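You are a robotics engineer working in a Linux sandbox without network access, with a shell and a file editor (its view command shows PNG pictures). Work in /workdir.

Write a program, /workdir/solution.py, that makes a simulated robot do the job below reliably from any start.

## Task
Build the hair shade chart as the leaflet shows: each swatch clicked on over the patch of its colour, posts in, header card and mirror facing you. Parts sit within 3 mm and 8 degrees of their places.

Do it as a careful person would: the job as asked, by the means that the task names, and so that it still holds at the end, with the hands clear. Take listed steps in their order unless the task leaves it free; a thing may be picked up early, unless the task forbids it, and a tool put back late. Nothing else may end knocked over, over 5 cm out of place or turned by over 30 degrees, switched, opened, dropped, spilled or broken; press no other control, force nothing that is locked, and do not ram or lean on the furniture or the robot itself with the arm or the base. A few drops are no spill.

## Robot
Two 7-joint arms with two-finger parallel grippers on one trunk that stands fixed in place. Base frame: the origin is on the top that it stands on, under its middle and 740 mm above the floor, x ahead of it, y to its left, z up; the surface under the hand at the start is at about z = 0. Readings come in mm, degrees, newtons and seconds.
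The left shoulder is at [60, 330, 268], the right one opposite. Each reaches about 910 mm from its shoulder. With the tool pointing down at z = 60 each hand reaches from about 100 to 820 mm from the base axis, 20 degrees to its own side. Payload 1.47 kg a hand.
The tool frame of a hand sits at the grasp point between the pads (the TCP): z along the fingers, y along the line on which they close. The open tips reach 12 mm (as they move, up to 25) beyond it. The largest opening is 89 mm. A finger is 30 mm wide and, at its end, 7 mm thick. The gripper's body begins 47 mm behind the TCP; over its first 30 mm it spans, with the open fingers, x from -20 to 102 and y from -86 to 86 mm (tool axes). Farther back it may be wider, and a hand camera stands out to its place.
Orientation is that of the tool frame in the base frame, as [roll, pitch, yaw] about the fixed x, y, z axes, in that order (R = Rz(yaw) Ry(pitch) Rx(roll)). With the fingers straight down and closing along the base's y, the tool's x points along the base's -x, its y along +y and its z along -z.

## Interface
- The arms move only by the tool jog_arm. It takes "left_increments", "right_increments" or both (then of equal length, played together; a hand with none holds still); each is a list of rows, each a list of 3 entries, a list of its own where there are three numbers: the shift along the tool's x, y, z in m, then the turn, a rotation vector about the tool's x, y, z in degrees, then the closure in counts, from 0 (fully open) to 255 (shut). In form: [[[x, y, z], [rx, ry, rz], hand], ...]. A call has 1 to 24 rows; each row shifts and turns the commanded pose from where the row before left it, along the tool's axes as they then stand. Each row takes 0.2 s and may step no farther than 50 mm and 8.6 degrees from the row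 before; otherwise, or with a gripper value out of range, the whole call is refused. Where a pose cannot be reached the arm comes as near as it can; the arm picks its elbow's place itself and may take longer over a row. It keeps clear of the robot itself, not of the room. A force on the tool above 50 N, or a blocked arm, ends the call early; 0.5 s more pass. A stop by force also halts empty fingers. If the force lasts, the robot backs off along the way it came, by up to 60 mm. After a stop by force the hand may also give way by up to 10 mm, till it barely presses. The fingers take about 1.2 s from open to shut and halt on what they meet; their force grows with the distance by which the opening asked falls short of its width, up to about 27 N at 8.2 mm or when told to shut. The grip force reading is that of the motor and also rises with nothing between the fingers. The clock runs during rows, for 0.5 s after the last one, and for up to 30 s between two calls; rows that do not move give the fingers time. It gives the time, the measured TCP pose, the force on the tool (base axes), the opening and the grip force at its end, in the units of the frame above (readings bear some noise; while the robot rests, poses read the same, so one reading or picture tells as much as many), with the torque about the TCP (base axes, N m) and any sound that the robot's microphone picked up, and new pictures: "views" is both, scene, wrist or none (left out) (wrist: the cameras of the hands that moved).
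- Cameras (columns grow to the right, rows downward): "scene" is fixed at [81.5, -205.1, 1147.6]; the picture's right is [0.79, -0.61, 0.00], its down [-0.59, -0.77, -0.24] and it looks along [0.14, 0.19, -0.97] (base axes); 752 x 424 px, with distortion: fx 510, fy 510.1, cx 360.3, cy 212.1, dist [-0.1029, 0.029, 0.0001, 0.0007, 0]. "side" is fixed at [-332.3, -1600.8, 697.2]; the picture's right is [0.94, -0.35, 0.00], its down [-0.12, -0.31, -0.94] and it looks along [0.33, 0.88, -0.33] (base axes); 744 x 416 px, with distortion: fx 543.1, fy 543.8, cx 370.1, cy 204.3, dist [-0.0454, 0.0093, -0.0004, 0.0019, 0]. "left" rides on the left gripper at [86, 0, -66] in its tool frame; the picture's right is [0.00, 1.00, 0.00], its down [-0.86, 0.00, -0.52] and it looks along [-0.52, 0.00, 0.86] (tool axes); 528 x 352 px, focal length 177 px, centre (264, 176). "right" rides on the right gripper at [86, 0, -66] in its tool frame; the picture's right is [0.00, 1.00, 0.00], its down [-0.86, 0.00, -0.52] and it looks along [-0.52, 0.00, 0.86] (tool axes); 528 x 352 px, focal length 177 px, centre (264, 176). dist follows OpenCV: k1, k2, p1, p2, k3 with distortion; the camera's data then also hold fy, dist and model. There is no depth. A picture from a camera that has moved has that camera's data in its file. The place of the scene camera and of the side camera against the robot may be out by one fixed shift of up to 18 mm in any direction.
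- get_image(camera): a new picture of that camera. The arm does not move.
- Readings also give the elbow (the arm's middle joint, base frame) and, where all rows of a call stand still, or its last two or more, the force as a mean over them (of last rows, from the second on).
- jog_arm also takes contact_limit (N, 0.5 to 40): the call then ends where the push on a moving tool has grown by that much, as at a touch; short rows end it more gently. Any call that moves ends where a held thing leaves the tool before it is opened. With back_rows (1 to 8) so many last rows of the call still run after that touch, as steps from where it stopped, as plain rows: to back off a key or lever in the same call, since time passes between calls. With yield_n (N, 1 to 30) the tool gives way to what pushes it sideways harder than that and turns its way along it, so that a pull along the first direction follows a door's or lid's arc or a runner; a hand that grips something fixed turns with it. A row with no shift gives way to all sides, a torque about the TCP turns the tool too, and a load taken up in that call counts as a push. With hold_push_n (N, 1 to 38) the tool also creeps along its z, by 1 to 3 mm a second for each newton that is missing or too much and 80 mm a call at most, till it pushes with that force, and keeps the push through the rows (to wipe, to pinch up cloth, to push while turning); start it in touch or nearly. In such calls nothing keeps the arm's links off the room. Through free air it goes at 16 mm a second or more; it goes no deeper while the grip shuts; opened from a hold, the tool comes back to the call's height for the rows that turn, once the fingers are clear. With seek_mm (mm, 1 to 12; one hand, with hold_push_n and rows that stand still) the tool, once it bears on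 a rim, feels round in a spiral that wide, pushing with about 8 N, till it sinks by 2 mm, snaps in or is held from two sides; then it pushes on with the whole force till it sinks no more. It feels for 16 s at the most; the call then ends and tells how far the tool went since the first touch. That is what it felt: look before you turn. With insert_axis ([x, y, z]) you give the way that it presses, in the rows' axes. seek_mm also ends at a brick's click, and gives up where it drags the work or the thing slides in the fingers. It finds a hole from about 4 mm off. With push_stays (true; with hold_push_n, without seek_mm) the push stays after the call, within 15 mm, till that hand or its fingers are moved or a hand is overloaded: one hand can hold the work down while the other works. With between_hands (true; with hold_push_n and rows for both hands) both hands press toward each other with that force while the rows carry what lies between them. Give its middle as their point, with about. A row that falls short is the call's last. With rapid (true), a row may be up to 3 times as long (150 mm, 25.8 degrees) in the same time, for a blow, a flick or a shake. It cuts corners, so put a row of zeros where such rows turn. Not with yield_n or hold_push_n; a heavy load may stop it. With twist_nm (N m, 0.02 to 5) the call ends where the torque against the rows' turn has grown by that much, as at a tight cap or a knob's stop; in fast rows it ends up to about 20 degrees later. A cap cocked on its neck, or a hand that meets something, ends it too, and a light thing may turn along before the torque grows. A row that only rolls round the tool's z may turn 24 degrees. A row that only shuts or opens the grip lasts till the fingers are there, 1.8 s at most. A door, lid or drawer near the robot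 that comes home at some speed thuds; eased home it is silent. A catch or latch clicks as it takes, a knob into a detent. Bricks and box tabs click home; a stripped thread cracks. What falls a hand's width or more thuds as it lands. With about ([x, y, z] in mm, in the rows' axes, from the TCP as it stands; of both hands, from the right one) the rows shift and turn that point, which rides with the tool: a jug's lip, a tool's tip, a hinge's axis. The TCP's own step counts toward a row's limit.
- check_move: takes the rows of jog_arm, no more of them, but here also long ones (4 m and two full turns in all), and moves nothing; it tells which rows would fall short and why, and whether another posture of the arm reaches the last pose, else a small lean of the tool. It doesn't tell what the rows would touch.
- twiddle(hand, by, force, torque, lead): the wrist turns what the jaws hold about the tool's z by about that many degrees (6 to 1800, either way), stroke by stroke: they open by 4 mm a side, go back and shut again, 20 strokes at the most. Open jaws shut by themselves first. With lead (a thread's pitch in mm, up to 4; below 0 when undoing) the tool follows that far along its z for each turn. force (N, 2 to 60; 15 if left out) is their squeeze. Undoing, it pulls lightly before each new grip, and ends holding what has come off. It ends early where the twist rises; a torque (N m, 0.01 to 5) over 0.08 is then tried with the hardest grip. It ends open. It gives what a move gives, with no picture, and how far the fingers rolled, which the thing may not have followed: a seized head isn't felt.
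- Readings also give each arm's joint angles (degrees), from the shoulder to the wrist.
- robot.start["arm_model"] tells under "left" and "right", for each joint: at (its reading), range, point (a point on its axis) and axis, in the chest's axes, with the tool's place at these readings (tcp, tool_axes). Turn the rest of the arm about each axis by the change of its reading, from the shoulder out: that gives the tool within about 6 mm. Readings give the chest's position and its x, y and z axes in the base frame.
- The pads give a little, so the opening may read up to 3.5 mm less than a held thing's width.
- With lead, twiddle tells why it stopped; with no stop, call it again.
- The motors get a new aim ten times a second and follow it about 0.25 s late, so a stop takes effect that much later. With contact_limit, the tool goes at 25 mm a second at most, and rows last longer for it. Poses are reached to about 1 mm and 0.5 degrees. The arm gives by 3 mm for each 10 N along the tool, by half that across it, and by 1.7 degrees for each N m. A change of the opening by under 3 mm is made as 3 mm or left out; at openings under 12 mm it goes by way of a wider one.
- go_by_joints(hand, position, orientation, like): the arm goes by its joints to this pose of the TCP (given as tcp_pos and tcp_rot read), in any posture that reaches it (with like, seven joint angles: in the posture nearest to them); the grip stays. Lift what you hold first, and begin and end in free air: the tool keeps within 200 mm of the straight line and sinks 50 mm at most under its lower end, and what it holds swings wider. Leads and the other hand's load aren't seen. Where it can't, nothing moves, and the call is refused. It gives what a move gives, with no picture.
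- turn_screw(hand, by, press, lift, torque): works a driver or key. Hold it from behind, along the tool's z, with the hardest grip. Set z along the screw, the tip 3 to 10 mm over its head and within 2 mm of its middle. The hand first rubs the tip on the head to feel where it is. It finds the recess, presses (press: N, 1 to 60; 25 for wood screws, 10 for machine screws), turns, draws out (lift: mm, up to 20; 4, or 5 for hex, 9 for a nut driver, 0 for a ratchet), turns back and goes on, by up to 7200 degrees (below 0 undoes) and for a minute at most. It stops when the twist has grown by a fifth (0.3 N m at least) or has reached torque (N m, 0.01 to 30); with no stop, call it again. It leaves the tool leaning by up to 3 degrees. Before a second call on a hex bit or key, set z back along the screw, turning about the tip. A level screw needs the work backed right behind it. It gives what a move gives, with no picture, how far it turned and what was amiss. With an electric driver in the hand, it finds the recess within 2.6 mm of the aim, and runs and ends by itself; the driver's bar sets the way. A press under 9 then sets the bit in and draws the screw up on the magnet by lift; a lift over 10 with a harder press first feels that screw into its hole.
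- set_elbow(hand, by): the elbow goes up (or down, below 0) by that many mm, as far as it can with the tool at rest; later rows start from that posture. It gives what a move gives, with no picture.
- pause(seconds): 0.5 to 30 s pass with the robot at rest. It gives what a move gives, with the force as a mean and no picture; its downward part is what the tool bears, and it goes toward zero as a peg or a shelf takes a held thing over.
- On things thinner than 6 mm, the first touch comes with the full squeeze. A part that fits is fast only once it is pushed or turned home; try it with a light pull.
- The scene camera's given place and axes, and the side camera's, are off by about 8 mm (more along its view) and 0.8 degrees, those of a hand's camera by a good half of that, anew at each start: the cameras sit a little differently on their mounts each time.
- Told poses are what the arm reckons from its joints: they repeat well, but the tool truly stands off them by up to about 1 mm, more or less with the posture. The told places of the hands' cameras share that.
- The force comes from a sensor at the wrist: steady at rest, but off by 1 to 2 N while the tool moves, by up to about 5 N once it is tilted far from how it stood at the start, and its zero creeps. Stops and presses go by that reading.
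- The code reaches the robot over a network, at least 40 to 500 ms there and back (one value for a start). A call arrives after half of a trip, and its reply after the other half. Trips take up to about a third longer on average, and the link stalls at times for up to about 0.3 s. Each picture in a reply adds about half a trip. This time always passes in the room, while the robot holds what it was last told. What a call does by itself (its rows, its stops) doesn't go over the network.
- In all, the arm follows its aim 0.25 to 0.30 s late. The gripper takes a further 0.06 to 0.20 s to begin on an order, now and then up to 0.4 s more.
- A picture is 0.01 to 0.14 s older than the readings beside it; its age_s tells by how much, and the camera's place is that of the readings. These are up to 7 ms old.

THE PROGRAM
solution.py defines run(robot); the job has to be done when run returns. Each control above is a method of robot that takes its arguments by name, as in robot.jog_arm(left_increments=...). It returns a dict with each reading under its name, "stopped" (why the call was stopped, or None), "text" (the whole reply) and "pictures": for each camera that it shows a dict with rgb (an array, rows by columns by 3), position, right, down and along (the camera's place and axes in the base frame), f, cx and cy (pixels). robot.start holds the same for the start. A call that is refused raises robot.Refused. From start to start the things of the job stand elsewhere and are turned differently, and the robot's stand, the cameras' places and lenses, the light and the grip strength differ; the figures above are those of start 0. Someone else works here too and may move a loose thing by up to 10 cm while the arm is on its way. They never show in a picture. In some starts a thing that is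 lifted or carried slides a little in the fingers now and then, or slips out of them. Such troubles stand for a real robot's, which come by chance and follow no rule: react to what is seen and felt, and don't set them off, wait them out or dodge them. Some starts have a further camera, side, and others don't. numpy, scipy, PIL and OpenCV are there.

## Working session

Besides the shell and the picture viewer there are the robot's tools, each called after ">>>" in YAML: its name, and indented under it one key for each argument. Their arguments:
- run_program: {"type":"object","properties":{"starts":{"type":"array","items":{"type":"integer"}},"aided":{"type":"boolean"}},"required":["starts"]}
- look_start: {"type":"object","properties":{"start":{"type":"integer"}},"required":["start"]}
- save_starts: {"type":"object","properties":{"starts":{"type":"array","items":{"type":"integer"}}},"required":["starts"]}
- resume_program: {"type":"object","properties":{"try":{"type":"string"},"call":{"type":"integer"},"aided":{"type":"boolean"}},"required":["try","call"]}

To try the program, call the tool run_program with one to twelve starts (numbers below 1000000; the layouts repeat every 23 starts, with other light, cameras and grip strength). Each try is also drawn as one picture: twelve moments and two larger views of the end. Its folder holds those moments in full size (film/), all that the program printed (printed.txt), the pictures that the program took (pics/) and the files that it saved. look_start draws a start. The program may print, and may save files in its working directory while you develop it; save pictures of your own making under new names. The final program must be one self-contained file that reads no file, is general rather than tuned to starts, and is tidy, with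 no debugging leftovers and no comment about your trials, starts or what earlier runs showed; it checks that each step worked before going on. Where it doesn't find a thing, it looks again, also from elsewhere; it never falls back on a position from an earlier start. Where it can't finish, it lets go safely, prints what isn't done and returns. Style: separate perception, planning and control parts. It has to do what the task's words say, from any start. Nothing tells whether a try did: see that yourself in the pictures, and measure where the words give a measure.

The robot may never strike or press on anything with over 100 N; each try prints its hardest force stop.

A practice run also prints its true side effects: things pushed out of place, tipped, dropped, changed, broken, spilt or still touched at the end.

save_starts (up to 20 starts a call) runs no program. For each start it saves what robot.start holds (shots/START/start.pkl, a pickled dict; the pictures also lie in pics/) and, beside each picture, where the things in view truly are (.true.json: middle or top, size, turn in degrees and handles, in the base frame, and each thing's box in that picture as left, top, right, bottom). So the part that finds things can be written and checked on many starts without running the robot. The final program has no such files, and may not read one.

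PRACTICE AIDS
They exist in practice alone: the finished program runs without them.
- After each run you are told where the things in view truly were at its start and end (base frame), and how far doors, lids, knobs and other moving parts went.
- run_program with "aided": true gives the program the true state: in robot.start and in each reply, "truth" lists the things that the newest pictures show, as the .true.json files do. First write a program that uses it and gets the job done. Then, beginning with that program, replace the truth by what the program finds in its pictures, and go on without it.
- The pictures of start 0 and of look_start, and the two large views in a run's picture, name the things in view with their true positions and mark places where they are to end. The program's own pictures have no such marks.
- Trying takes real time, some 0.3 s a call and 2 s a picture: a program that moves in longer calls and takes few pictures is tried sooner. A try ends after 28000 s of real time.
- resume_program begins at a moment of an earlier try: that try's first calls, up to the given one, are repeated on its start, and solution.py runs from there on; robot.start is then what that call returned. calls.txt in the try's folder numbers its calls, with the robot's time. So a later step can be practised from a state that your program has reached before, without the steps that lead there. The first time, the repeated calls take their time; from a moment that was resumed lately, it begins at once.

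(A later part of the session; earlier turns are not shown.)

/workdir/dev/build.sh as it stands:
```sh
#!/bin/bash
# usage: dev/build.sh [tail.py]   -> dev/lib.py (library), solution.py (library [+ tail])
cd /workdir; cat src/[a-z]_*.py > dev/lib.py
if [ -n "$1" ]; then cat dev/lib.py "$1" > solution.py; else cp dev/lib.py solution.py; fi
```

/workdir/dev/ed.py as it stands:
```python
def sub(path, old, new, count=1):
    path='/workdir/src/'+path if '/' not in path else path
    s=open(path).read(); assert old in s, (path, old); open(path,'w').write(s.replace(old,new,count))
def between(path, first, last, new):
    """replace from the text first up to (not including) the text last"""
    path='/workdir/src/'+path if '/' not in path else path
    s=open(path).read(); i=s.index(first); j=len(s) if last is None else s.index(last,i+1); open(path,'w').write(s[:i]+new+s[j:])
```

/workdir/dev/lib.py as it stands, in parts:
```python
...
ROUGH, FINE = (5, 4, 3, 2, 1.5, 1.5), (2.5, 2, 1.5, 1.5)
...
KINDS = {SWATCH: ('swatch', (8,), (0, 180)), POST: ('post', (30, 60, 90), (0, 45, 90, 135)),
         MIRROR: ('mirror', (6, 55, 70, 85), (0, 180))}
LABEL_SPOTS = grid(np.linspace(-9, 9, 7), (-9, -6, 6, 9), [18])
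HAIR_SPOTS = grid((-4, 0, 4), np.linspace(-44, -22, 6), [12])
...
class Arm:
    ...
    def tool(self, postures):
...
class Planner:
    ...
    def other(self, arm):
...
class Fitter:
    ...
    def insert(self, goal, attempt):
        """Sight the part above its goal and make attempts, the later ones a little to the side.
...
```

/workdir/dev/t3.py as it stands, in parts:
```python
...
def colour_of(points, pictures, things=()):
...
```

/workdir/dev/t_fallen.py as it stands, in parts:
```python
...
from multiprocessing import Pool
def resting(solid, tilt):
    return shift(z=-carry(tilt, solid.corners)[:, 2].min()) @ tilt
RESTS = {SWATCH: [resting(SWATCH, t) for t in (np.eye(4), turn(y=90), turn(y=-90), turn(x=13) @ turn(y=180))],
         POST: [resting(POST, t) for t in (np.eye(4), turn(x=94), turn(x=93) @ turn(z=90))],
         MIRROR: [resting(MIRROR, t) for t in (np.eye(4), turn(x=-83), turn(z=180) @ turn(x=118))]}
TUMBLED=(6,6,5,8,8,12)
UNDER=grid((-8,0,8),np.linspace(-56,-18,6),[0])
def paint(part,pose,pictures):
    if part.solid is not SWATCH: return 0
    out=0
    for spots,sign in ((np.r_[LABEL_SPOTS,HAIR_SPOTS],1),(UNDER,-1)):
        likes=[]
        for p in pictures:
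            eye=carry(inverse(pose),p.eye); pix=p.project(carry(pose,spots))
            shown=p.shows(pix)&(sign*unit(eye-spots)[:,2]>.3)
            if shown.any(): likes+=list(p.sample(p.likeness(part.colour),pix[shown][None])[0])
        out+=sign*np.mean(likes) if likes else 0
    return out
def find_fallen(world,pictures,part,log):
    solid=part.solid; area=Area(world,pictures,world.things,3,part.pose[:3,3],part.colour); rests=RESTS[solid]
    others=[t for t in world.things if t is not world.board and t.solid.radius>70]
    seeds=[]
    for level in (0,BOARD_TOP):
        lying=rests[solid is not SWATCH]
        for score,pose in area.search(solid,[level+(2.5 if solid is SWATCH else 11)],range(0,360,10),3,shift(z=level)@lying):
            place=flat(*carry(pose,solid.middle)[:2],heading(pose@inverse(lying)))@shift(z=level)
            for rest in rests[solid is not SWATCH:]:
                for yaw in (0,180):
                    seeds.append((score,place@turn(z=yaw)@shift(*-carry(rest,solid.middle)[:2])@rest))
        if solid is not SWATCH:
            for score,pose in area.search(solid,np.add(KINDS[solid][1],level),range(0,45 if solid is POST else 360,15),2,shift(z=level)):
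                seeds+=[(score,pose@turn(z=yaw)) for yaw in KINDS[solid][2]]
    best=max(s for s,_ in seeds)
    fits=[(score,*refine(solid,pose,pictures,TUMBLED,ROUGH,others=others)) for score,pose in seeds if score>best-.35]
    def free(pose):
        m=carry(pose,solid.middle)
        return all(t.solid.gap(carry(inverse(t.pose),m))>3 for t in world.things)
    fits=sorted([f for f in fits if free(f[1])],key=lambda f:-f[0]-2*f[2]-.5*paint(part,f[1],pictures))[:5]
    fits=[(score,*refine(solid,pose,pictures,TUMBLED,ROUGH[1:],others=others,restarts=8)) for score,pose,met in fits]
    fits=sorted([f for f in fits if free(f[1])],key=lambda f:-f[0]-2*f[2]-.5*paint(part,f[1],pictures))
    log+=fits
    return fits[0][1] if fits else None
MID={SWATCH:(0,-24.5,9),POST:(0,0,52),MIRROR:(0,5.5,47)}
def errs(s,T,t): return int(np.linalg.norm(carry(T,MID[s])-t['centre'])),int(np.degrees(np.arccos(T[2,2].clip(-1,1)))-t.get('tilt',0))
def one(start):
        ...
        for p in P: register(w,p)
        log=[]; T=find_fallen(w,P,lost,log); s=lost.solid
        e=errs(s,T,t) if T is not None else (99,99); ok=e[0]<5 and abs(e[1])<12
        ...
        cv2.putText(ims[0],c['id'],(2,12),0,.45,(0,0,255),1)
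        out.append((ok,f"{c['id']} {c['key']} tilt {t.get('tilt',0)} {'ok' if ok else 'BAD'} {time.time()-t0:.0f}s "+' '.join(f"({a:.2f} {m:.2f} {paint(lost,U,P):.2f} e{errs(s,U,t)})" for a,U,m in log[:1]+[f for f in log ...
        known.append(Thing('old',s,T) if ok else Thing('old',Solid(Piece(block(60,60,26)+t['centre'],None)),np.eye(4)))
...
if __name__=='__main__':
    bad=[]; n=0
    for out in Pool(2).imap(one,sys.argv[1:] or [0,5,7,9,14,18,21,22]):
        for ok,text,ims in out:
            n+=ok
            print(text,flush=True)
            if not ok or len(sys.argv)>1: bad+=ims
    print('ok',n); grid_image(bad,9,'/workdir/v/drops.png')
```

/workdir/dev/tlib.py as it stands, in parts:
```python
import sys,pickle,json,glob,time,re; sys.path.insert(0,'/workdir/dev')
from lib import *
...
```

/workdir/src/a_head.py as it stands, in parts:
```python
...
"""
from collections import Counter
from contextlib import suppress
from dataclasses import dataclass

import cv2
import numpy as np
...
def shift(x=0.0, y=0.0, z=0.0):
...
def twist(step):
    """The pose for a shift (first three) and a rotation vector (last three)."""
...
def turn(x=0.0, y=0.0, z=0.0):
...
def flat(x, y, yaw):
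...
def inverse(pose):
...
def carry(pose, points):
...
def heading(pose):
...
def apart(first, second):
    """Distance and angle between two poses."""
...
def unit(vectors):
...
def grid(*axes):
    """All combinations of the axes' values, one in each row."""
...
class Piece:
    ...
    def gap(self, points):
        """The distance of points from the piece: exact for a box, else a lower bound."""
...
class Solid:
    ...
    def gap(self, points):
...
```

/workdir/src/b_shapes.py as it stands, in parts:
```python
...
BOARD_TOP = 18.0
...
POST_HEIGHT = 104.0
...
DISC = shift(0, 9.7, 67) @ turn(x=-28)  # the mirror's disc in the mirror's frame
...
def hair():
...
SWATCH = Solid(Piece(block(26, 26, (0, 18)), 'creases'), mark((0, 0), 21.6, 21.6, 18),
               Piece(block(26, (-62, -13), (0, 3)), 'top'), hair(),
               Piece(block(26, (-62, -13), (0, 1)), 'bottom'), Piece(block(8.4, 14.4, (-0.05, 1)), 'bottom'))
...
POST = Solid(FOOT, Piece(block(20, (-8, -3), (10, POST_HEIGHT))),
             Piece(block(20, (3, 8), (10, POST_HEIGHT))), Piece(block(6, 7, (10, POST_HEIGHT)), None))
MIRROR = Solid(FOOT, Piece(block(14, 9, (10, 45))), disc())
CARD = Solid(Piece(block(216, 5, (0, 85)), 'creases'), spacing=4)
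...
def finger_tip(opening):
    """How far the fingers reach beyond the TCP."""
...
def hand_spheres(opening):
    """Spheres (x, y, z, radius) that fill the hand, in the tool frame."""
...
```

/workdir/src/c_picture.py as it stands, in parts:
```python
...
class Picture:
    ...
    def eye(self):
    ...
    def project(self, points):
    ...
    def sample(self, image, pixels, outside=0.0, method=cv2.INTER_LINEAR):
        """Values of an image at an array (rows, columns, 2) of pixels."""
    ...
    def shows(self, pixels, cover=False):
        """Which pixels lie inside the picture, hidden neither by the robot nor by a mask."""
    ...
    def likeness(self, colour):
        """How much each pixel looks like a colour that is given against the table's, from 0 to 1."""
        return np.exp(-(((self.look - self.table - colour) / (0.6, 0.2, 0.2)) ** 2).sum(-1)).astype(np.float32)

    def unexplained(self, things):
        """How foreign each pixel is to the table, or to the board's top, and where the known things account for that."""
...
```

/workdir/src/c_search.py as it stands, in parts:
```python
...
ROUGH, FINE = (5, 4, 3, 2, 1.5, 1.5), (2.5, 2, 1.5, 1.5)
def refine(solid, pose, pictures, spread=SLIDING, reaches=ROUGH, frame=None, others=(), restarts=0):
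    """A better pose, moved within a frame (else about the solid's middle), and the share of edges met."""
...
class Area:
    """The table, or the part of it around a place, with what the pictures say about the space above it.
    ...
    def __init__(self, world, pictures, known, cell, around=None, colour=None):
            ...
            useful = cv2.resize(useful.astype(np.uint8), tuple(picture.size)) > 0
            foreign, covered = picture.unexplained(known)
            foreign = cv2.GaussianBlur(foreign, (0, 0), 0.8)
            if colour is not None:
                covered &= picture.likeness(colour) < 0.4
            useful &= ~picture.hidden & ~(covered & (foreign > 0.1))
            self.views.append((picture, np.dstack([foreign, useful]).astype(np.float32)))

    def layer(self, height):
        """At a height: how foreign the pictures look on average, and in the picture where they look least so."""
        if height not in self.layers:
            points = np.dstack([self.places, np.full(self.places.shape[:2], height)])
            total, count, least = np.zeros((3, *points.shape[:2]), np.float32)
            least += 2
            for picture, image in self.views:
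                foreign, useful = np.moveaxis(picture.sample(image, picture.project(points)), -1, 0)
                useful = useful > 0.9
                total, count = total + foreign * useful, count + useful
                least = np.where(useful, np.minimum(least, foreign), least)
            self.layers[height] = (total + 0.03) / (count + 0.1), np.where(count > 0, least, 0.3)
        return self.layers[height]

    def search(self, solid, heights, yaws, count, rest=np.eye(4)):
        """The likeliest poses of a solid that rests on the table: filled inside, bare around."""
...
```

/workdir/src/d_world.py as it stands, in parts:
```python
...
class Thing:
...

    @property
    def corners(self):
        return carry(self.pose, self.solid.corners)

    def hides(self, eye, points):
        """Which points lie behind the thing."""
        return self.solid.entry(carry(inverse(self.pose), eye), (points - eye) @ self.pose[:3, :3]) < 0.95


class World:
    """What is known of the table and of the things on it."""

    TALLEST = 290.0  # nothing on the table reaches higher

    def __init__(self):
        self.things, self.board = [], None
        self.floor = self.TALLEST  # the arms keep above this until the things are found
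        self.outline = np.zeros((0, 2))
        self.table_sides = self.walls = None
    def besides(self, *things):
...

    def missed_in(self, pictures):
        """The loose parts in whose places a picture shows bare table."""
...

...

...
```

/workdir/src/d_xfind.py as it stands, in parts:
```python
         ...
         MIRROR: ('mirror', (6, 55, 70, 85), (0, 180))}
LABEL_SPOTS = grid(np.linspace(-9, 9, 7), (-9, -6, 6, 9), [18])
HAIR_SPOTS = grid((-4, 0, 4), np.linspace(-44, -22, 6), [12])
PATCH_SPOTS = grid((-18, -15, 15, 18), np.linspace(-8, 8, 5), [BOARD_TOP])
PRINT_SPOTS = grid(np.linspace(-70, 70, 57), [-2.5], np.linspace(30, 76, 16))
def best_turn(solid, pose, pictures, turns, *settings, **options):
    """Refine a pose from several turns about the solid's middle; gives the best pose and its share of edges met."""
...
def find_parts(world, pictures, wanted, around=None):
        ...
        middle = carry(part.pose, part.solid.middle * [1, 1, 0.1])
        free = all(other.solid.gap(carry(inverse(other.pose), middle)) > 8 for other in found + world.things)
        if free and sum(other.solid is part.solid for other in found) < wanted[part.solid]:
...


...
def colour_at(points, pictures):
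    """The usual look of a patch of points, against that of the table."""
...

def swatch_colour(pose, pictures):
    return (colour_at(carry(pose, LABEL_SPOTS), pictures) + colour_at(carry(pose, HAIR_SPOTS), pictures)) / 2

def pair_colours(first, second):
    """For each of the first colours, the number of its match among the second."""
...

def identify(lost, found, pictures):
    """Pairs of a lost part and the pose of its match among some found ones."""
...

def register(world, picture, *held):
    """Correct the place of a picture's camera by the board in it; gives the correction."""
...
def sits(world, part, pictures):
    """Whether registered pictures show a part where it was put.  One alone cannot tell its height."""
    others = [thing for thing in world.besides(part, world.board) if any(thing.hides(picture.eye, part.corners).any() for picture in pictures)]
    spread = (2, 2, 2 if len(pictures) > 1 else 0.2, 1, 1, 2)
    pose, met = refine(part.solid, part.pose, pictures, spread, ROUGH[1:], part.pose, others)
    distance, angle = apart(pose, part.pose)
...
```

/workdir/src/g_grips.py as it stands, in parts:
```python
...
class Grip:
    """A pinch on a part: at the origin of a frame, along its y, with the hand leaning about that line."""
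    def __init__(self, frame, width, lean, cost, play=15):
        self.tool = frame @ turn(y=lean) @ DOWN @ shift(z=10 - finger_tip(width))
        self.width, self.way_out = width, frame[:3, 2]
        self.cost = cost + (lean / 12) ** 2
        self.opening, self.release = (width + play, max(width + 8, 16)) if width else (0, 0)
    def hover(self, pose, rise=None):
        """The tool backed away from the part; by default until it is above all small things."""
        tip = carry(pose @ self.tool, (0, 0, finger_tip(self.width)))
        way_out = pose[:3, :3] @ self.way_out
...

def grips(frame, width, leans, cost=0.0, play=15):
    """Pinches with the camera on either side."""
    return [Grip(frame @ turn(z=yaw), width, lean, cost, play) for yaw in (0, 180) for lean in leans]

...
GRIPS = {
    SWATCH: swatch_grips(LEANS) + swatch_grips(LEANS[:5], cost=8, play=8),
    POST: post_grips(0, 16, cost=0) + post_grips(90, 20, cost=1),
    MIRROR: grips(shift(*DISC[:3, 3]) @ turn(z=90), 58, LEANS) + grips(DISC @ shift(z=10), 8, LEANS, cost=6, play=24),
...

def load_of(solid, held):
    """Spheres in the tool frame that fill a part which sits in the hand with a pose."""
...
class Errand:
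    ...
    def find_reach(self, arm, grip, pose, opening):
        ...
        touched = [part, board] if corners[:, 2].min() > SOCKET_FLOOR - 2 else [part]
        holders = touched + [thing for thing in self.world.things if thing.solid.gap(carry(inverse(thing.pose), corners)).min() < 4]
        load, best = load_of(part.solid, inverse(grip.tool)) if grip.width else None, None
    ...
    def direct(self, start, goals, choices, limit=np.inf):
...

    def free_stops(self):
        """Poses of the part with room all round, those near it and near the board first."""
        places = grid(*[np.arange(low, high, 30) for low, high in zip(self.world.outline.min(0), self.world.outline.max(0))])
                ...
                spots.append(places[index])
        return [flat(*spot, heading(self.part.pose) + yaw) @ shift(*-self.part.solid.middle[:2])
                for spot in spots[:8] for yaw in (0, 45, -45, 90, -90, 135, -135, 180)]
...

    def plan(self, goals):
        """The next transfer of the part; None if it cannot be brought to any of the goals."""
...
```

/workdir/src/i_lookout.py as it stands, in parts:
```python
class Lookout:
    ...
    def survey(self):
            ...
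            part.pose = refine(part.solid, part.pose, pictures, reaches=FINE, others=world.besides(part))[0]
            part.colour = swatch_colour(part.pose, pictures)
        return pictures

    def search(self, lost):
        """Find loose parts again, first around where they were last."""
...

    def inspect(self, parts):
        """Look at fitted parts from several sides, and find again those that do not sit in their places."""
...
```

```bash
cd /workdir && cat > /tmp/e.py <<'EOF'
import sys; sys.path.insert(0,'/workdir/dev')
from ed import *
sub('c_picture.py','''        return np.exp(-(((self.look - self.table - colour) / (0.6, 0.2, 0.2)) ** 2).sum(-1)).astype(np.float32)''',
'''        tolerance = np.array([0.7, 0.1, 0.1]) + np.multiply([0, 0.3, 0.3], np.linalg.norm(colour[1:]))
        return np.exp(-(((self.look - self.table - colour) / tolerance) ** 2).sum(-1)).astype(np.float32)''')
sub('c_search.py','''            foreign, covered = picture.unexplained(known)
''','''            foreign, covered = picture.unexplained(known) if colour is None else (picture.likeness(colour), False)
''')
sub('c_search.py','''            if colour is not None:
                covered &= picture.likeness(colour) < 0.4
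''','')
sub('c_search.py','''    def layer(self, height):
        """At a height: how foreign the pictures look on average, and in the picture where they look least so."""
        if height not in self.layers:
            points = np.dstack([self.places, np.full(self.places.shape[:2], height)])
            total, count, least = np.zeros((3, *points.shape[:2]), np.float32)
            least += 2
            for picture, image in self.views:
                foreign, useful = np.moveaxis(picture.sample(image, picture.project(points)), -1, 0)
                useful = useful > 0.9
                total, count = total + foreign * useful, count + useful
                least = np.where(useful, np.minimum(least, foreign), least)
            self.layers[height] = (total + 0.03) / (count + 0.1), np.where(count > 0, least, 0.3)
        return self.layers[height]
''','''    def at(self, points):
        """For an array of points: how foreign the pictures look on average, and in the picture where they look least so."""
        total, count, least = np.zeros((3, *points.shape[:2]), np.float32)
        least += 2
        for picture, image in self.views:
            foreign, useful = np.moveaxis(picture.sample(image, picture.project(points)), -1, 0)
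            useful = useful > 0.9
            total, count = total + foreign * useful, count + useful
            least = np.where(useful, np.minimum(least, foreign), least)
        return (total + 0.03) / (count + 0.1), np.where(count > 0, least, 0.3)

    def layer(self, height):
        if height not in self.layers:
            self.layers[height] = self.at(np.dstack([self.places, np.full(self.places.shape[:2], height)]))
        return self.layers[height]
''')
between('/workdir/dev/t_fallen.py','UNDER=','MID={','''UNDER=grid((-8,0,8),np.linspace(-56,-18,6),[0])
def inner(solid):
    points=np.random.default_rng(0).uniform(solid.low,solid.high,(1500,3))
    return points[solid.gap(points)<0][None,:200]
def find_fallen(world,pictures,part,log):
    solid=part.solid; around=part.pose[:3,3]; area=Area(world,pictures,world.things,3,around); rests=RESTS[solid]
    tinted=Area(world,pictures,[],3,around,part.colour); body=inner(solid); chance=np.random.default_rng(0)
    others=[t for t in world.things if t is not world.board and t.solid.radius>70]
    seeds=[]
    for where,level,count in ((area,0,3),(area,BOARD_TOP,3),(tinted,BOARD_TOP,2),(tinted,BOARD_TOP+14,2)):
        lying=rests[solid is not SWATCH]
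        for score,pose in where.search(solid,[level+(2.5 if solid is SWATCH and where is area else 11)],range(0,360,10),count,shift(z=level)@lying):
            place=flat(*carry(pose,solid.middle)[:2],heading(pose@inverse(lying)))@shift(z=level)
            seeds+=[place@turn(z=yaw)@shift(*-carry(rest,solid.middle)[:2])@rest for rest in rests[solid is not SWATCH:] for yaw in (0,180)]
        if solid is not SWATCH and where is area:
            for score,pose in area.search(solid,np.add(KINDS[solid][1],level),range(0,45 if solid is POST else 360,15),2,shift(z=level)):
                seeds+=[pose@turn(z=yaw) for yaw in KINDS[solid][2]]
    def judged(pose):
        pose,met=refine(solid,pose,pictures,TUMBLED,ROUGH[1:],others=others)
        points=carry(pose,body)
        inside=np.mean(np.any([t.solid.gap(carry(inverse(t.pose),points[0]))<-1.5 for t in world.things]+[points[0,:,2]<-1.5],0))
        filled=area.at(points)[0].mean()
        paint=0
        if solid is SWATCH:
            paint=tinted.at(carry(pose,np.r_[LABEL_SPOTS,HAIR_SPOTS])[None])[0].mean() if pose[2,2]>-.5 else .3-tinted.at(carry(pose,UNDER)[None])[0].mean()
        return 2*met+filled+.5*paint-3*inside,pose,met,filled,paint,inside
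    fits=sorted(map(judged,seeds),key=lambda f:-f[0])
    for keep,tries in ((10,4),(5,8),(2,20)):
        fits=fits[:keep]
        for i in range(keep):
            for _ in range(tries):
                pose=fits[i][1]; m=shift(*solid.middle)
                fits[i]=max(fits[i],judged(pose@m@twist(chance.normal(0,(4,4,4,12,12,12)))@inverse(m)),key=lambda f:f[0])
        fits.sort(key=lambda f:-f[0]); log[:]=fits+log
    return fits[0][1]
''')
sub('/workdir/dev/t_fallen.py','''f"({a:.2f} {m:.2f} {paint(lost,U,P):.2f} e{errs(s,U,t)})" for a,U,m in''','''f"({a:.2f} m{m:.2f} f{f:.2f} p{q:.2f} i{i:.2f} e{errs(s,U,t)})" for a,U,m,f,q,i in''')
EOF
python /tmp/e.py && dev/build.sh dev/tail_log.py && cd dev && time OMP_NUM_THREADS=1 OPENBLAS_NUM_THREADS=1 python t_fallen.py 2>&1 | tail -60
```

```text
0.0 gold tilt 90 ok 6s (2.32 m0.78 f0.65 p0.21 i0.00 e(2, 6)) (1.98 m0.64 f0.66 p0.13 i0.01 e(6, -8))
0.1 brown tilt 7 ok 5s (2.29 m0.74 f0.58 p0.44 i0.00 e(0, 0)) (1.92 m0.51 f0.77 p0.43 i0.03 e(11, 92))
0.2 silver tilt 90 ok 6s (2.71 m0.85 f0.73 p0.58 i0.00 e(1, 0)) (2.30 m0.67 f0.69 p0.55 i0.00 e(2, -2))
0.3 black tilt 90 ok 6s (2.65 m0.77 f0.93 p0.34 i0.00 e(0, 1)) (2.15 m0.53 f0.92 p0.39 i0.01 e(7, 0))
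0.4 post tilt 0 ok 5s (2.62 m0.87 f0.87 p0.00 i0.00 e(0, 0)) (2.43 m0.80 f0.83 p0.00 i0.00 e(0, 1))
0.5 post tilt 94 ok 5s (2.60 m0.88 f0.84 p0.00 i0.00 e(1, 0)) (2.58 m0.88 f0.82 p0.00 i0.00 e(1, 0))
0.6 mirror tilt 83 ok 5s (2.72 m0.88 f0.95 p0.00 i0.00 e(1, 0)) (2.31 m0.76 f0.79 p0.00 i0.00 e(12, 0))
5.0 purple tilt 90 ok 6s (2.46 m0.83 f0.72 p0.15 i0.00 e(0, 0)) (2.02 m0.66 f0.66 p0.08 i0.00 e(6, 8))
5.1 brown tilt 90 ok 5s (2.39 m0.83 f0.60 p0.25 i0.00 e(0, -1)) (2.06 m0.64 f0.61 p0.32 i0.00 e(3, 2))
5.2 gold tilt 0 ok 6s (2.37 m0.80 f0.56 p0.41 i0.00 e(0, 1)) (1.90 m0.55 f0.61 p0.36 i0.00 e(14, 101))
5.3 post tilt 94 ok 5s (2.84 m0.94 f0.96 p0.00 i0.00 e(0, 0)) (2.60 m0.82 f0.96 p0.00 i0.00 e(2, -1))
5.4 post tilt 94 ok 5s (2.84 m0.94 f0.96 p0.00 i0.00 e(0, 0)) (2.71 m0.87 f0.96 p0.00 i0.00 e(1, 0))
5.5 mirror tilt 71 ok 5s (2.41 m0.77 f0.86 p0.00 i0.00 e(1, 0)) (1.80 m0.50 f0.80 p0.00 i0.00 e(8, 9))
7.0 black tilt 160 ok 6s (2.42 m0.84 f0.62 p0.26 i0.01 e(0, 0)) (1.92 m0.63 f0.61 p0.09 i0.00 e(6, -150))
7.1 red tilt 168 ok 6s (2.83 m0.87 f0.95 p0.28 i0.00 e(0, 0)) (2.31 m0.68 f0.95 p0.02 i0.00 e(6, -166))
7.2 brown tilt 0 ok 5s (2.29 m0.73 f0.54 p0.56 i0.00 e(0, 1)) (1.83 m0.59 f0.56 p0.42 i0.04 e(6, 94))
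7.3 pink tilt 0 ok 6s (2.71 m0.82 f0.69 p0.78 i0.00 e(0, 0)) (2.33 m0.65 f0.77 p0.69 i0.03 e(1, 104))
7.4 post tilt 0 ok 5s (2.85 m0.95 f0.96 p0.00 i0.00 e(0, 0)) (2.69 m0.87 f0.95 p0.00 i0.00 e(0, 0))
7.5 post tilt 93 ok 5s (2.76 m0.90 f0.96 p0.00 i0.00 e(0, 0)) (2.48 m0.77 f0.95 p0.00 i0.00 e(1, 0))
7.6 mirror tilt 83 ok 5s (2.42 m0.79 f0.83 p0.00 i0.00 e(1, 0)) (1.82 m0.50 f0.82 p0.00 i0.00 e(4, 35))
9.0 orange tilt 78 ok 6s (2.67 m0.83 f0.93 p0.18 i0.00 e(0, -3)) (2.24 m0.67 f0.85 p0.10 i0.00 e(7, -67))
9.1 black tilt 0 ok 6s (2.70 m0.85 f0.72 p0.57 i0.00 e(0, 0)) (2.23 m0.61 f0.73 p0.56 i0.00 e(6, 88))
9.2 brown tilt 16 BAD 6s (2.06 m0.65 f0.61 p0.35 i0.01 e(13, 68)) (2.04 m0.62 f0.65 p0.30 i0.00 e(10, 84))
9.3 silver tilt 0 ok 6s (2.98 m0.86 f0.82 p0.87 i0.00 e(0, 0)) (2.37 m0.61 f0.75 p0.81 i0.01 e(10, 73))
9.4 post tilt 0 ok 5s (2.82 m0.93 f0.96 p0.00 i0.00 e(0, 0)) (2.62 m0.83 f0.96 p0.00 i0.00 e(1, 1))
9.5 post tilt 94 ok 5s (2.89 m0.96 f0.97 p0.00 i0.00 e(1, 0)) (2.63 m0.83 f0.97 p0.00 i0.00 e(1, -1))
9.6 mirror tilt 124 ok 5s (2.61 m0.86 f0.89 p0.00 i0.00 e(0, 0)) (1.88 m0.63 f0.62 p0.00 i0.00 e(36, -11))
14.0 orange tilt 0 ok 6s (2.52 m0.81 f0.67 p0.45 i0.00 e(0, 0)) (2.23 m0.66 f0.78 p0.34 i0.01 e(2, 89))
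14.1 pink tilt 90 ok 6s (2.68 m0.79 f0.95 p0.33 i0.00 e(0, 0)) (2.22 m0.58 f0.94 p0.23 i0.00 e(5, -20))
14.2 red tilt 21 ok 6s (2.68 m0.88 f0.77 p0.33 i0.01 e(0, 0)) (2.19 m0.65 f0.85 p0.09 i0.00 e(7, 113))
14.3 purple tilt 3 ok 6s (2.47 m0.83 f0.61 p0.42 i0.00 e(0, 0)) (2.06 m0.64 f0.67 p0.20 i0.00 e(4, 83))
14.4 post tilt 76 ok 5s (2.74 m0.91 f0.93 p0.00 i0.00 e(0, 0)) (2.52 m0.80 f0.91 p0.00 i0.00 e(0, 0))
14.5 mirror tilt 83 BAD 5s (1.50 m0.41 f0.68 p0.00 i0.00 e(42, -81)) (1.46 m0.43 f0.63 p0.00 i0.01 e(34, -79))
18.0 black tilt 0 ok 6s (3.14 m0.95 f0.94 p0.61 i0.00 e(0, 0)) (2.46 m0.66 f0.95 p0.48 i0.01 e(2, 116))
18.1 orange tilt 90 ok 6s (2.68 m0.81 f0.95 p0.22 i0.00 e(0, -1)) (2.20 m0.60 f0.93 p0.13 i0.00 e(5, 4))
18.2 purple tilt 0 ok 6s (2.97 m0.91 f0.96 p0.38 i0.00 e(0, 0)) (2.47 m0.67 f0.95 p0.36 i0.00 e(4, 85))
18.3 post tilt 94 ok 5s (2.70 m0.86 f0.97 p0.00 i0.00 e(0, 0)) (2.59 m0.81 f0.97 p0.00 i0.00 e(0, 0))
18.4 mirror tilt 71 ok 5s (2.81 m0.93 f0.96 p0.00 i0.00 e(0, 1)) (2.00 m0.58 f0.84 p0.00 i0.00 e(2, 45))
21.0 black tilt 6 ok 6s (2.98 m0.93 f0.92 p0.40 i0.00 e(1, -1)) (2.60 m0.72 f0.94 p0.44 i0.00 e(3, 106))
21.1 red tilt 90 BAD 6s (1.65 m0.58 f0.44 p0.10 i0.00 e(15, -1)) (1.59 m0.50 f0.46 p0.28 i0.01 e(19, 70))
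21.2 silver tilt 0 ok 6s (3.15 m0.92 f0.86 p0.88 i0.00 e(1, 0)) (2.58 m0.65 f0.88 p0.83 i0.00 e(3, 98))
21.3 pink tilt 0 ok 6s (2.74 m0.87 f0.65 p0.69 i0.00 e(1, 0)) (2.21 m0.64 f0.66 p0.56 i0.00 e(16, 28))
21.4 post tilt 94 ok 5s (2.25 m0.82 f0.77 p0.00 i0.05 e(1, 0)) (2.20 m0.89 f0.75 p0.00 i0.10 e(1, 0))
21.5 post tilt 95 ok 6s (2.63 m0.84 f0.94 p0.00 i0.00 e(1, 0)) (2.35 m0.71 f0.94 p0.00 i0.00 e(1, 0))
21.6 mirror tilt 118 ok 5s (2.70 m0.87 f0.97 p0.00 i0.00 e(0, 0)) (1.71 m0.55 f0.92 p0.00 i0.10 e(2, -41))
22.0 black tilt 168 BAD 6s (2.67 m0.92 f0.73 p0.22 i0.00 e(170, 0)) (2.48 m0.89 f0.63 p0.15 i0.00 e(0, 0))
22.1 silver tilt 0 ok 6s (2.92 m0.88 f0.71 p0.89 i0.00 e(0, 0)) (2.30 m0.60 f0.72 p0.82 i0.01 e(6, 110))
22.2 red tilt 0 ok 6s (2.73 m0.89 f0.78 p0.37 i0.00 e(0, 0)) (2.56 m0.87 f0.67 p0.29 i0.00 e(101, 166))
22.3 post tilt 93 ok 5s (2.79 m0.91 f0.96 p0.00 i0.00 e(1, 0)) (2.58 m0.82 f0.95 p0.00 i0.00 e(1, 0))
22.4 post tilt 93 ok 5s (2.88 m0.96 f0.95 p0.00 i0.00 e(1, 0)) (2.75 m0.91 f0.93 p0.00 i0.00 e(2, 0))
22.5 mirror tilt 118 ok 5s (2.84 m0.93 f0.97 p0.00 i0.00 e(1, 0)) (2.23 m0.63 f0.96 p0.00 i0.00 e(6, -28))
ok 47
real	2m28.482s
user	4m48.270s
sys	0m0.326s
```

```bash
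cd /workdir
cat > /tmp/e.py <<'EOF'
import sys; sys.path.insert(0,'/workdir/dev')
from ed import *
# ---------------- perception
between('d_xfind.py','LABEL_SPOTS =','PATCH_SPOTS =','''# How a part may come to lie, each time with its length along y.
LYING = {SWATCH: (np.eye(4), turn(y=90), turn(y=-90), turn(x=13) @ turn(y=180)),
         POST: (turn(x=94), turn(x=93) @ turn(z=90)),
         MIRROR: (turn(x=-83), turn(z=180) @ turn(x=118))}
# Patches of spots that have a part's colour; those of a swatch are its label and its hair.
PAINTED = {SWATCH: (grid(np.linspace(-9, 9, 7), (-9, -6, 6, 9), [18]), grid((-4, 0, 4), np.linspace(-44, -22, 6), [12])),
           POST: (grid([0], (-4, 4), range(10, 100, 10)),),
           MIRROR: (grid((-3, 3), [0], range(6, 40, 6)),)}
''')
between('d_xfind.py','def swatch_colour(','def pair_colours','''def colour_of(solid, pose, pictures):
    return np.mean([colour_at(carry(pose, spots), pictures) for spots in PAINTED[solid]], 0)


''')
between('d_xfind.py','def identify(','def register','''def resting(solid, tilt):
    """The pose of a tilted solid that touches the table, with its middle over the origin."""
    return shift(*-carry(tilt, solid.middle)[:2], -carry(tilt, solid.corners)[:, 2].min()) @ tilt


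def guess_poses(solid, area, tinted):
    """Poses in which a part may stand or lie, on the table, on the board or on other parts."""
    _, heights, turns = KINDS[solid]
    lying, poses = [resting(solid, tilt) for tilt in LYING[solid]], []
    for where, level in ((area, 0), (area, BOARD_TOP), (tinted, BOARD_TOP), (tinted, BOARD_TOP + 14)):
        for _, pose in where.search(solid, [level + 11], range(0, 360, 10), 3, shift(z=level) @ lying[0]):
            poses += [pose @ inverse(lying[0]) @ turn(z=yaw) @ rest for rest in lying for yaw in (0, 180)]
        for _, pose in where.search(solid, np.add(heights, level), range(0, 360, 15), 1, shift(z=level)):
            poses += [pose @ turn(z=yaw) for yaw in turns]
    return poses


def find_stray(world, pictures, part, around):
    """The likeliest pose of a part that was moved or has fallen, and the share of its edges met."""
    solid, chance = part.solid, np.random.default_rng(len(pictures))
    area, tinted = Area(world, pictures, world.things, 3, around), Area(world, pictures, [], 3, around, part.colour)
    body = chance.uniform(solid.low, solid.high, (600, 3))
    body, middle = body[solid.gap(body) < 0], shift(*solid.middle)

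    def judged(guess):
        pose, met = refine(solid, guess, pictures, (6, 6, 5, 8, 8, 12), ROUGH[1:], others=world.large)
        points = carry(pose, body)
        filled = area.at(points[None])[0].mean()
        paint = tinted.at(carry(pose, np.concatenate(PAINTED[solid]))[None])[0].mean()
        paint = paint if pose[2, 2] > -0.8 else 0.3 - paint  # upside down, the colour is hidden
        return 2 * met + filled + 0.5 * paint - 3 * world.occupied(points).mean(), pose, met

    def improved(fit, tries):
        for _ in range(tries):
            nudge = middle @ twist(chance.normal(0, (4, 4, 4, 12, 12, 12))) @ inverse(middle)
            fit = max(fit, judged(fit[1] @ nudge), key=itemgetter(0))
        return fit

    fits = [judged(guess) for guess in [part.pose, *guess_poses(solid, area, tinted)]]
    for kept, tries in ((10, 4), (5, 8), (2, 20)):
        fits = [improved(fit, tries) for fit in sorted(fits, key=itemgetter(0))[-kept:]]
    _, pose, met = max(fits, key=itemgetter(0))
    if pose[2, 2] > 0.996 and abs(pose[2, 3]) < 3:
        pose = refine(solid, flat(*pose[:2, 3], heading(pose)), pictures, reaches=FINE, others=world.large)[0]
    return pose, met


''')
sub('d_xfind.py','''    others = [thing for thing in world.besides(part, world.board) if any(thing.hides(picture.eye, part.corners).any() for picture in pictures)]
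''','')
sub('d_xfind.py',"ROUGH[1:], part.pose, others)","ROUGH[1:], part.pose, world.before(part, pictures))")
sub('a_head.py',"from dataclasses import dataclass\n","from dataclasses import dataclass\nfrom operator import itemgetter\n")
sub('a_head.py',"from collections import Counter\n","")
sub('d_world.py','''    def hides(self, eye, points):
        """Which points lie behind the thing."""''','''    @property
    def fallen(self):
        """Whether it does anything but stand upright on the table."""
        return self.pose[2, 2] < 0.9999 or abs(self.pose[2, 3]) > 1

    def gap(self, points):
        return self.solid.gap(carry(inverse(self.pose), points))

    def hides(self, eye, points):
        """Which points lie behind the thing."""''')
between('d_world.py','''    def hides(self, eye, points):
        """Which points lie behind a large thing."""''','    def missed_in','''    @property
    def large(self):
        return [thing for thing in self.things if thing.solid.high[2] > 40 and thing.solid.radius > 70]

    def hides(self, eye, points):
        """Which points lie behind a large thing."""
        return np.any([thing.hides(eye, points) for thing in self.large] + [np.zeros(len(points))], 0)

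    def before(self, part, pictures):
        """The things, other than the board, that hide some of a part."""
        return [thing for thing in self.besides(part, self.board)
                if any(thing.hides(picture.eye, part.corners).any() for picture in pictures)]

    def occupied(self, points):
        """Which points lie inside the table or inside a thing."""
        return np.min([points[:, 2], *[thing.gap(points) for thing in self.things]], 0) < -1.5

''')
sub('d_xfind.py',"free = all(other.solid.gap(carry(inverse(other.pose), middle)) > 8 for other in found + world.things)","free = all(other.gap(middle) > 8 for other in found + world.things)")
sub('g_grips.py',"if thing.solid.gap(carry(inverse(thing.pose), corners)).min() < 4]","if thing.gap(corners).min() < 4]")
# ---------------- lookout
sub('i_lookout.py',"swatch_colour(part.pose, pictures)","colour_of(part.solid, part.pose, pictures)")
between('i_lookout.py','    def search(self, lost):','    def inspect(','''    def look_around(self, place, reach, distances):
        """Three pictures of the table around a place."""
        pictures = self.look_at(place * [1, 1, 0] + grid((-reach, 0, reach), (-reach, 0, reach), [10]), 3, distances=distances)
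        for picture in pictures:
            register(self.world, picture)
        return pictures

    def locate(self, part, lost):
        """Seek a part around its last place, then everywhere; gives its pose, or None, and the pictures.

        Other parts whose places turn out to be empty are added to the lost ones.
        """
        world, guess = self.world, replace(part)
        for around in (carry(part.pose, part.solid.middle), None):
            pictures = self.scan() if around is None else self.look_around(around, 90, (280, 350))
            for closer in (False, True):
                lost += world.missed_in(pictures)
                world.things = world.besides(*lost)
                guess.pose, met = find_stray(world, pictures, guess, around)
                if met > (0.68 if closer else 0.8) and (closer or not guess.fallen):
                    return guess.pose, pictures
                if not closer:
                    around = carry(guess.pose, part.solid.middle)
                    pictures = self.look_around(around, 40, (190, 240)) + pictures[:3]
        return None, pictures

    def search(self, lost):
        """Find loose parts again; those that are not found are dropped from the world."""
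        world, lost = self.world, list(lost)
        world.things, world.floor = world.besides(*lost), POST_HEIGHT
        while lost:
            part = lost[0]
            pose, pictures = self.locate(part, lost)
            if pose is not None:
                if part.solid is SWATCH and pose[2, 2] > 0.8:
                    colour = colour_of(SWATCH, pose, pictures)
                    part = min((other for other in lost if other.solid is SWATCH),
                               key=lambda other: np.linalg.norm((other.colour - colour) * [0.3, 1, 1]))
                part.pose, part.fitted = pose, False
                world.things.append(part)
            lost.remove(part)
        world.floor = 0

    def confirm(self, part, picture):
        """Check in a close picture that a part and its neighbours are still where they were, else find them."""
        world, pose = self.world, part.pose
        lost = world.missed_in([picture])
        if part.solid is CARD:
            pose = refine(CARD, pose, [picture], (2, 1, 0, 2, 0, 0.5), FINE, pose, world.besides(part))[0]
        elif picture.shows(picture.project(part.corners)).mean() > 0.6:
            turns = (0, 90) if part.solid is POST and not part.fallen else (0,)
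            others = world.before(part, [picture]) if part.fallen else world.besides(part)
            pose, met = best_turn(part.solid, pose, [picture], turns, others=others)
            lost += [part] * bool(met < (0.4 if part.fallen else 0.55) and part not in lost)
        if lost:
            self.search(lost)
            return False
        distance, angle = apart(pose, part.pose)
        part.pose = pose
        return distance < 6 and angle < 8

''')
sub('a_head.py',"from dataclasses import dataclass\n","from dataclasses import dataclass, replace\n")
# ---------------- grips
sub('g_grips.py',"self.width, self.way_out = width, frame[:3, 2]\n        self.cost = cost + (lean / 12) ** 2","self.width, self.cost = width, cost + (lean / 12) ** 2")
between('g_grips.py','        tip = carry(pose @ self.tool','\n\ndef grips(','''        tool = pose @ self.tool
        tip = carry(tool, (0, 0, finger_tip(self.width)))
        way_out = unit([0, 0, 1] - tool[2, 1] * tool[:3, 1])  # upwards along the pads
        return shift(*way_out * (max(60, (122 - tip[2]) / way_out[2]) if rise is None else rise)) @ tool
''')
sub('g_grips.py','''def load_of(solid, held):''','''# Where a fallen part can be pinched: a frame with the fingers closing along y, the width, and points of the faces' outline.
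HEAD = grid([0], np.linspace(-11, 11, 7), np.linspace(2, 16, 5))
COLUMN = grid([0], [0], np.linspace(66, 86, 5))
PINCHES = {SWATCH: ((shift(z=9) @ turn(z=90), 26, HEAD), (shift(z=9) @ turn(x=90), 18, grid(*[np.linspace(-11, 11, 7)] * 2, [9]))),
           POST: ((shift(z=76), 16, np.r_[COLUMN - [6, 0, 0], COLUMN + [6, 0, 0]]),
                  (shift(z=76) @ turn(z=90), 20, np.r_[COLUMN - [0, 6, 0], COLUMN + [0, 6, 0]])),
           MIRROR: ((shift(*DISC[:3, 3]) @ turn(z=90), 58, carry(DISC, grid([0], np.linspace(-3, 3, 5), (-3, 0, 3)))),)}
# The tilts at which a fallen part is let go, the best first.  A swatch that lies on its side or upside down is first
# stood on its head's end.  The last of these tilts leave it to settle by itself.
RIGHTINGS = {SWATCH: ([np.eye(4), turn(x=-35)], [turn(x=-98), turn(x=-90) @ turn(z=10), turn(x=-90) @ turn(z=-10)]),
             POST: ([np.eye(4)],), MIRROR: ([np.eye(4)],)}


def load_of(solid, held):''')
sub('g_grips.py','''    def free_stops(self):
        """Poses of the part with room all round, those near it and near the board first."""''','''    def free_stops(self, tilt=np.eye(4)):
        """Poses of the part with room all round, those near it and near the board first."""''')
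sub('g_grips.py',"flat(*spot, heading(self.part.pose) + yaw) @ shift(*-self.part.solid.middle[:2])","flat(*spot, heading(self.part.pose) + yaw) @ resting(self.part.solid, tilt)")
between('g_grips.py','    def plan(self, goals):',None,'''    def best_pinch(self, start, end, frame, width, face, lean, play):
        """The grip with a lean that covers most of a face, with the hand clear at the start and at the end; None if there is none."""
        options = [Grip(frame @ turn(y=lean) @ shift(aside, 0, back) @ turn(y=-lean), width, lean, 0, play)
                   for aside, back in grid((0, -6, 6, -12, 12), range(-2, 20, 2))]
        hand = np.r_[hand_spheres(width), hand_spheres(width + play)]
        radii = hand[:, 3] + np.where(hand[:, 3] < 6, 2, 5)
        centres = np.array([carry(grip.tool, hand[:, :3]) for grip in options])
        gaps = np.minimum(self.world.gap(carry(start, centres).reshape(-1, 3), [self.part]).reshape(len(options), -1), carry(end, centres)[..., 2])
        on_pads = np.array([carry(inverse(grip.tool), face) for grip in options])
        covered = ((np.abs(on_pads[..., 0]) < 14) & (np.abs(on_pads[..., 2] - finger_tip(width) + 16) < 15)).mean(1) * (gaps > radii).all(1)
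        best = options[covered.argmax()]
        best.cost += 20 * (1 - covered.max()) + (15 - play) / 2
        return best if covered.max() > 0.25 else None

    def turning_grips(self, start, tilt):
        """Grips that can take the part from a pose and set it on the table with a tilt."""
        end, found = resting(self.part.solid, tilt), []
        for frame, width, face in PINCHES[self.part.solid]:
            if abs((start @ frame)[2, 1]) < 0.6 and abs((end @ frame)[2, 1]) < 0.01:
                for side in (0, 180):
                    pinch = frame @ turn(z=side)
                    first, last = (np.degrees(np.arctan2(*(pose @ pinch)[2, [0, 2]])) for pose in (start, end))
                    for lean, play in grid((0, -15, 15, -25, 25, -33, 33, -45, 45, -56, 56), (15, 8)):
                        last_lean = (first + lean - last + 180) % 360 - 180
                        grip = abs(last_lean) < 86 and self.best_pinch(start, end, pinch @ turn(y=first), width, face, lean, play)
                        if grip:
                            grip.cost += (last_lean / 16) ** 2
                            found.append(grip)
        return sorted(found, key=lambda grip: grip.cost)[:8]

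    def righting(self, start):
        """A transfer that leaves a fallen part on the table, upright or nearer to it; None if there is none."""
        for tilts in RIGHTINGS[self.part.solid]:
            best = None
            for tilt in tilts:
                best = self.direct(start, self.free_stops(tilt), self.turning_grips(start, tilt), best.cost if best else np.inf) or best
            if best:
                return best
        return None

    def recovery(self):
        """The next transfer of a fallen part: a righting, else one that takes it as it lies to where it can be righted."""
        start = self.part.pose
        tilt = max(LYING[self.part.solid], key=lambda tilt: tilt[2, :3] @ start[2, :3])
        best = self.righting(start)
        choices = [] if best else self.turning_grips(start, tilt)
        for stop in self.free_stops(tilt) if choices else ():
            first = self.direct(start, [stop], choices)
            if first and self.righting(stop):
                return first
        return best

    def plan(self, goals):
        """The next transfer of the part; None if it cannot be brought to any of the goals."""
        solid = self.part.solid
        if solid is not CARD and self.part.fallen:
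            return self.recovery()
        best = self.direct(self.part.pose, goals, GRIPS[solid])
        if solid is not CARD:
            best = self.detour(best, self.free_stops(), GRIPS[solid], goals)
        if solid is SWATCH:
            best = self.detour(best, self.drag_stops(), DRAGS)
        return best
''')
EOF
python /tmp/e.py && dev/build.sh dev/tail_log.py && cd dev && python - <<'EOF'
import re
s=open('t_fallen.py').read()
i=s.index('def resting'); j=s.index('MID={')
s=s[:i]+s[j:]
s=s.replace("log=[]; T=find_fallen(w,P,lost,log); s=lost.solid","T,met=find_stray(w,P,lost,carry(lost.pose,lost.solid.middle)); s=lost.solid")
s=re.sub(r"\+' '\.join\(.*\),ims\)\)",'+f"{met:.2f} {e}",ims,(c["id"],T,ok)))',s)
s=s.replace("for ok,text,ims in out:","for ok,text,ims,res in out:\n            R.append(res)").replace("bad=[]; n=0","bad=[]; n=0; R=[]").replace("print('ok',n);","print('ok',n); pickle.dump(R,open('/workdir/dev/fallen.pkl','wb'));").replace("print(text,flush=True)","print(text,end=' | ',flush=True)")
open('t_fallen.py','w').write(s)
EOF
time OMP_NUM_THREADS=1 OPENBLAS_NUM_THREADS=1 python t_fallen.py 2>&1 | tail -60; cat t_plan.py | head -30
```

```text
0.0 gold tilt 90 ok 7s 0.83 (1, 2) | 0.1 brown tilt 7 ok 6s 0.78 (1, 0) | 0.2 silver tilt 90 ok 8s 0.84 (1, -1) | 0.3 black tilt 90 ok 7s 0.77 (0, 1) | 0.4 post tilt 0 ok 6s 0.87 (0, 0) | 0.5 post tilt 94 ok 6s 0.88 (1, 0) | 0.6 mirror tilt 83 ok 5s 0.89 (1, 0) | 5.0 purple tilt 90 ok 8s 0.85 (0, 0) | 5.1 brown tilt 90 ok 7s 0.82 (0, 0) | 5.2 gold tilt 0 ok 7s 0.80 (0, 1) | 5.3 post tilt 94 ok 6s 0.94 (0, 0) | 5.4 post tilt 94 ok 6s 0.93 (0, 0) | 5.5 mirror tilt 71 ok 5s 0.78 (1, 0) | 7.0 black tilt 160 ok 7s 0.84 (0, 0) | 7.1 red tilt 168 ok 7s 0.86 (0, 0) | 7.2 brown tilt 0 ok 6s 0.73 (0, 1) | 7.3 pink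 tilt 0 ok 8s 0.81 (0, 0) | 7.4 post tilt 0 ok 6s 0.93 (0, 0) | 7.5 post tilt 93 ok 6s 0.90 (0, 0) | 7.6 mirror tilt 83 ok 5s 0.79 (1, 0) | 9.0 orange tilt 78 ok 7s 0.83 (0, -1) | 9.1 black tilt 0 ok 7s 0.86 (0, 0) | 9.2 brown tilt 16 BAD 8s 0.64 (14, 67) | 9.3 silver tilt 0 ok 7s 0.86 (0, 0) | 9.4 post tilt 0 ok 6s 0.94 (0, 0) | 9.5 post tilt 94 ok 6s 0.96 (1, 0) | 9.6 mirror tilt 124 ok 5s 0.86 (0, 0) | 14.0 orange tilt 0 ok 7s 0.83 (0, 0) | 14.1 pink tilt 90 ok 7s 0.80 (0, 0) | 14.2 red tilt 21 ok 7s 0.90 (0, 0) | 14.3 purple tilt 3 ok 7s 0.83 (0, 0) | 14.4 post tilt 76 ok 6s 0.90 (0, 0) | 14.5 mirror tilt 83 BAD 5s 0.41 (42, -81) | 18.0 black tilt 0 ok 7s 0.94 (0, 0) | 18.1 orange tilt 90 ok 7s 0.79 (0, 0) | 18.2 purple tilt 0 ok 7s 0.91 (0, 0) | 18.3 post tilt 94 ok 6s 0.86 (0, 0) | 18.4 mirror tilt 71 ok 6s 0.93 (0, 1) | 21.0 black tilt 6 ok 7s 0.93 (1, 0) | 21.1 red tilt 90 ok 7s 0.87 (1, 0) | 21.2 silver tilt 0 ok 7s 0.93 (1, 0) | 21.3 pink tilt 0 ok 7s 0.88 (1, 0) | 21.4 post tilt 94 ok 7s 0.90 (1, 0) | 21.5 post tilt 95 ok 7s 0.84 (1, 0) | 21.6 mirror tilt 118 ok 6s 0.87 (0, 0) | 22.0 black tilt 168 BAD 7s 0.92 (170, 0) | 22.1 silver tilt 0 ok 7s 0.89 (0, 0) | 22.2 red tilt 0 ok 7s 0.89 (0, 1) | 22.3 post tilt 93 ok 6s 0.91 (1, 0) | 22.4 post tilt 93 ok 6s 0.96 (1, 0) | 22.5 mirror tilt 118 ok 6s 0.93 (1, 0) | ok 48
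from tlib import *
import lib
from fake import Fake
names='black brown gold silver purple red orange pink'.split()
def setup(s):
    f=Fake(s,lib); w=World(); rig=Rig(f,w)
    P=[rig.picture(f.start['pictures']['scene'])]+[rig.picture(f.start['pictures'][h.side],h) for h in rig.hands.values()]
    for p in P: w.widen(p)
    T=truth(s); D=dict(T)
    for n,pose in T:
        solid={'post':POST,'mirror':MIRROR,'card':CARD,'leaflet':LEAFLET,'carton':Solid(Piece(block(150,120,(0,90))))}.get(n,SWATCH)
        w.things.append(Thing(n,solid,pose))
    w.things.append(Thing('rack',RACK,D['card']@shift(z=-4)))
    a=Area(w,P,w.things,8)
    yaw=-135 if s in (2,5) else -90
    sc,b=a.search(BOARD,[10],[yaw],1)[0]
    w.board=Thing('board',BOARD,b); w.things.append(w.board); w.floor=0
    return f,w,rig
if __name__=='__main__':
  for s in map(int,sys.argv[1:]) if sys.argv[1:] else range(23):
    f,w,rig=setup(s); b=w.board.pose; t=time.time()
    by=lambda n:[t for t in w.things if t.name==n]
    jobs=[(by(n)[0],[b@shift(*p,BOARD_TOP)]) for n,p in zip(names,PEGS) if by(n)]
    jobs+=[(t,[b@shift(*p,SOCKET_FLOOR)@turn(z=a) for a in (0,180)]) for t,p in zip(by('post'),POST_SOCKETS)]
    jobs+=[(by('card')[0],[b@shift(0,100,30)]),(by('mirror')[0],[b@shift(*MIRROR_SOCKET,SOCKET_FLOOR)])]
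    out=[]
    for part,goals in jobs:
        for leg in range(3):
            tr=Errand(rig.planner,part).plan(goals)
            if tr is None: out.append(f'{part.name}:NONE{part.pose[:2,3].round()}/{heading(part.pose):.0f}'); break
real	2m58.785s
user	5m44.197s
sys	0m0.374s
```

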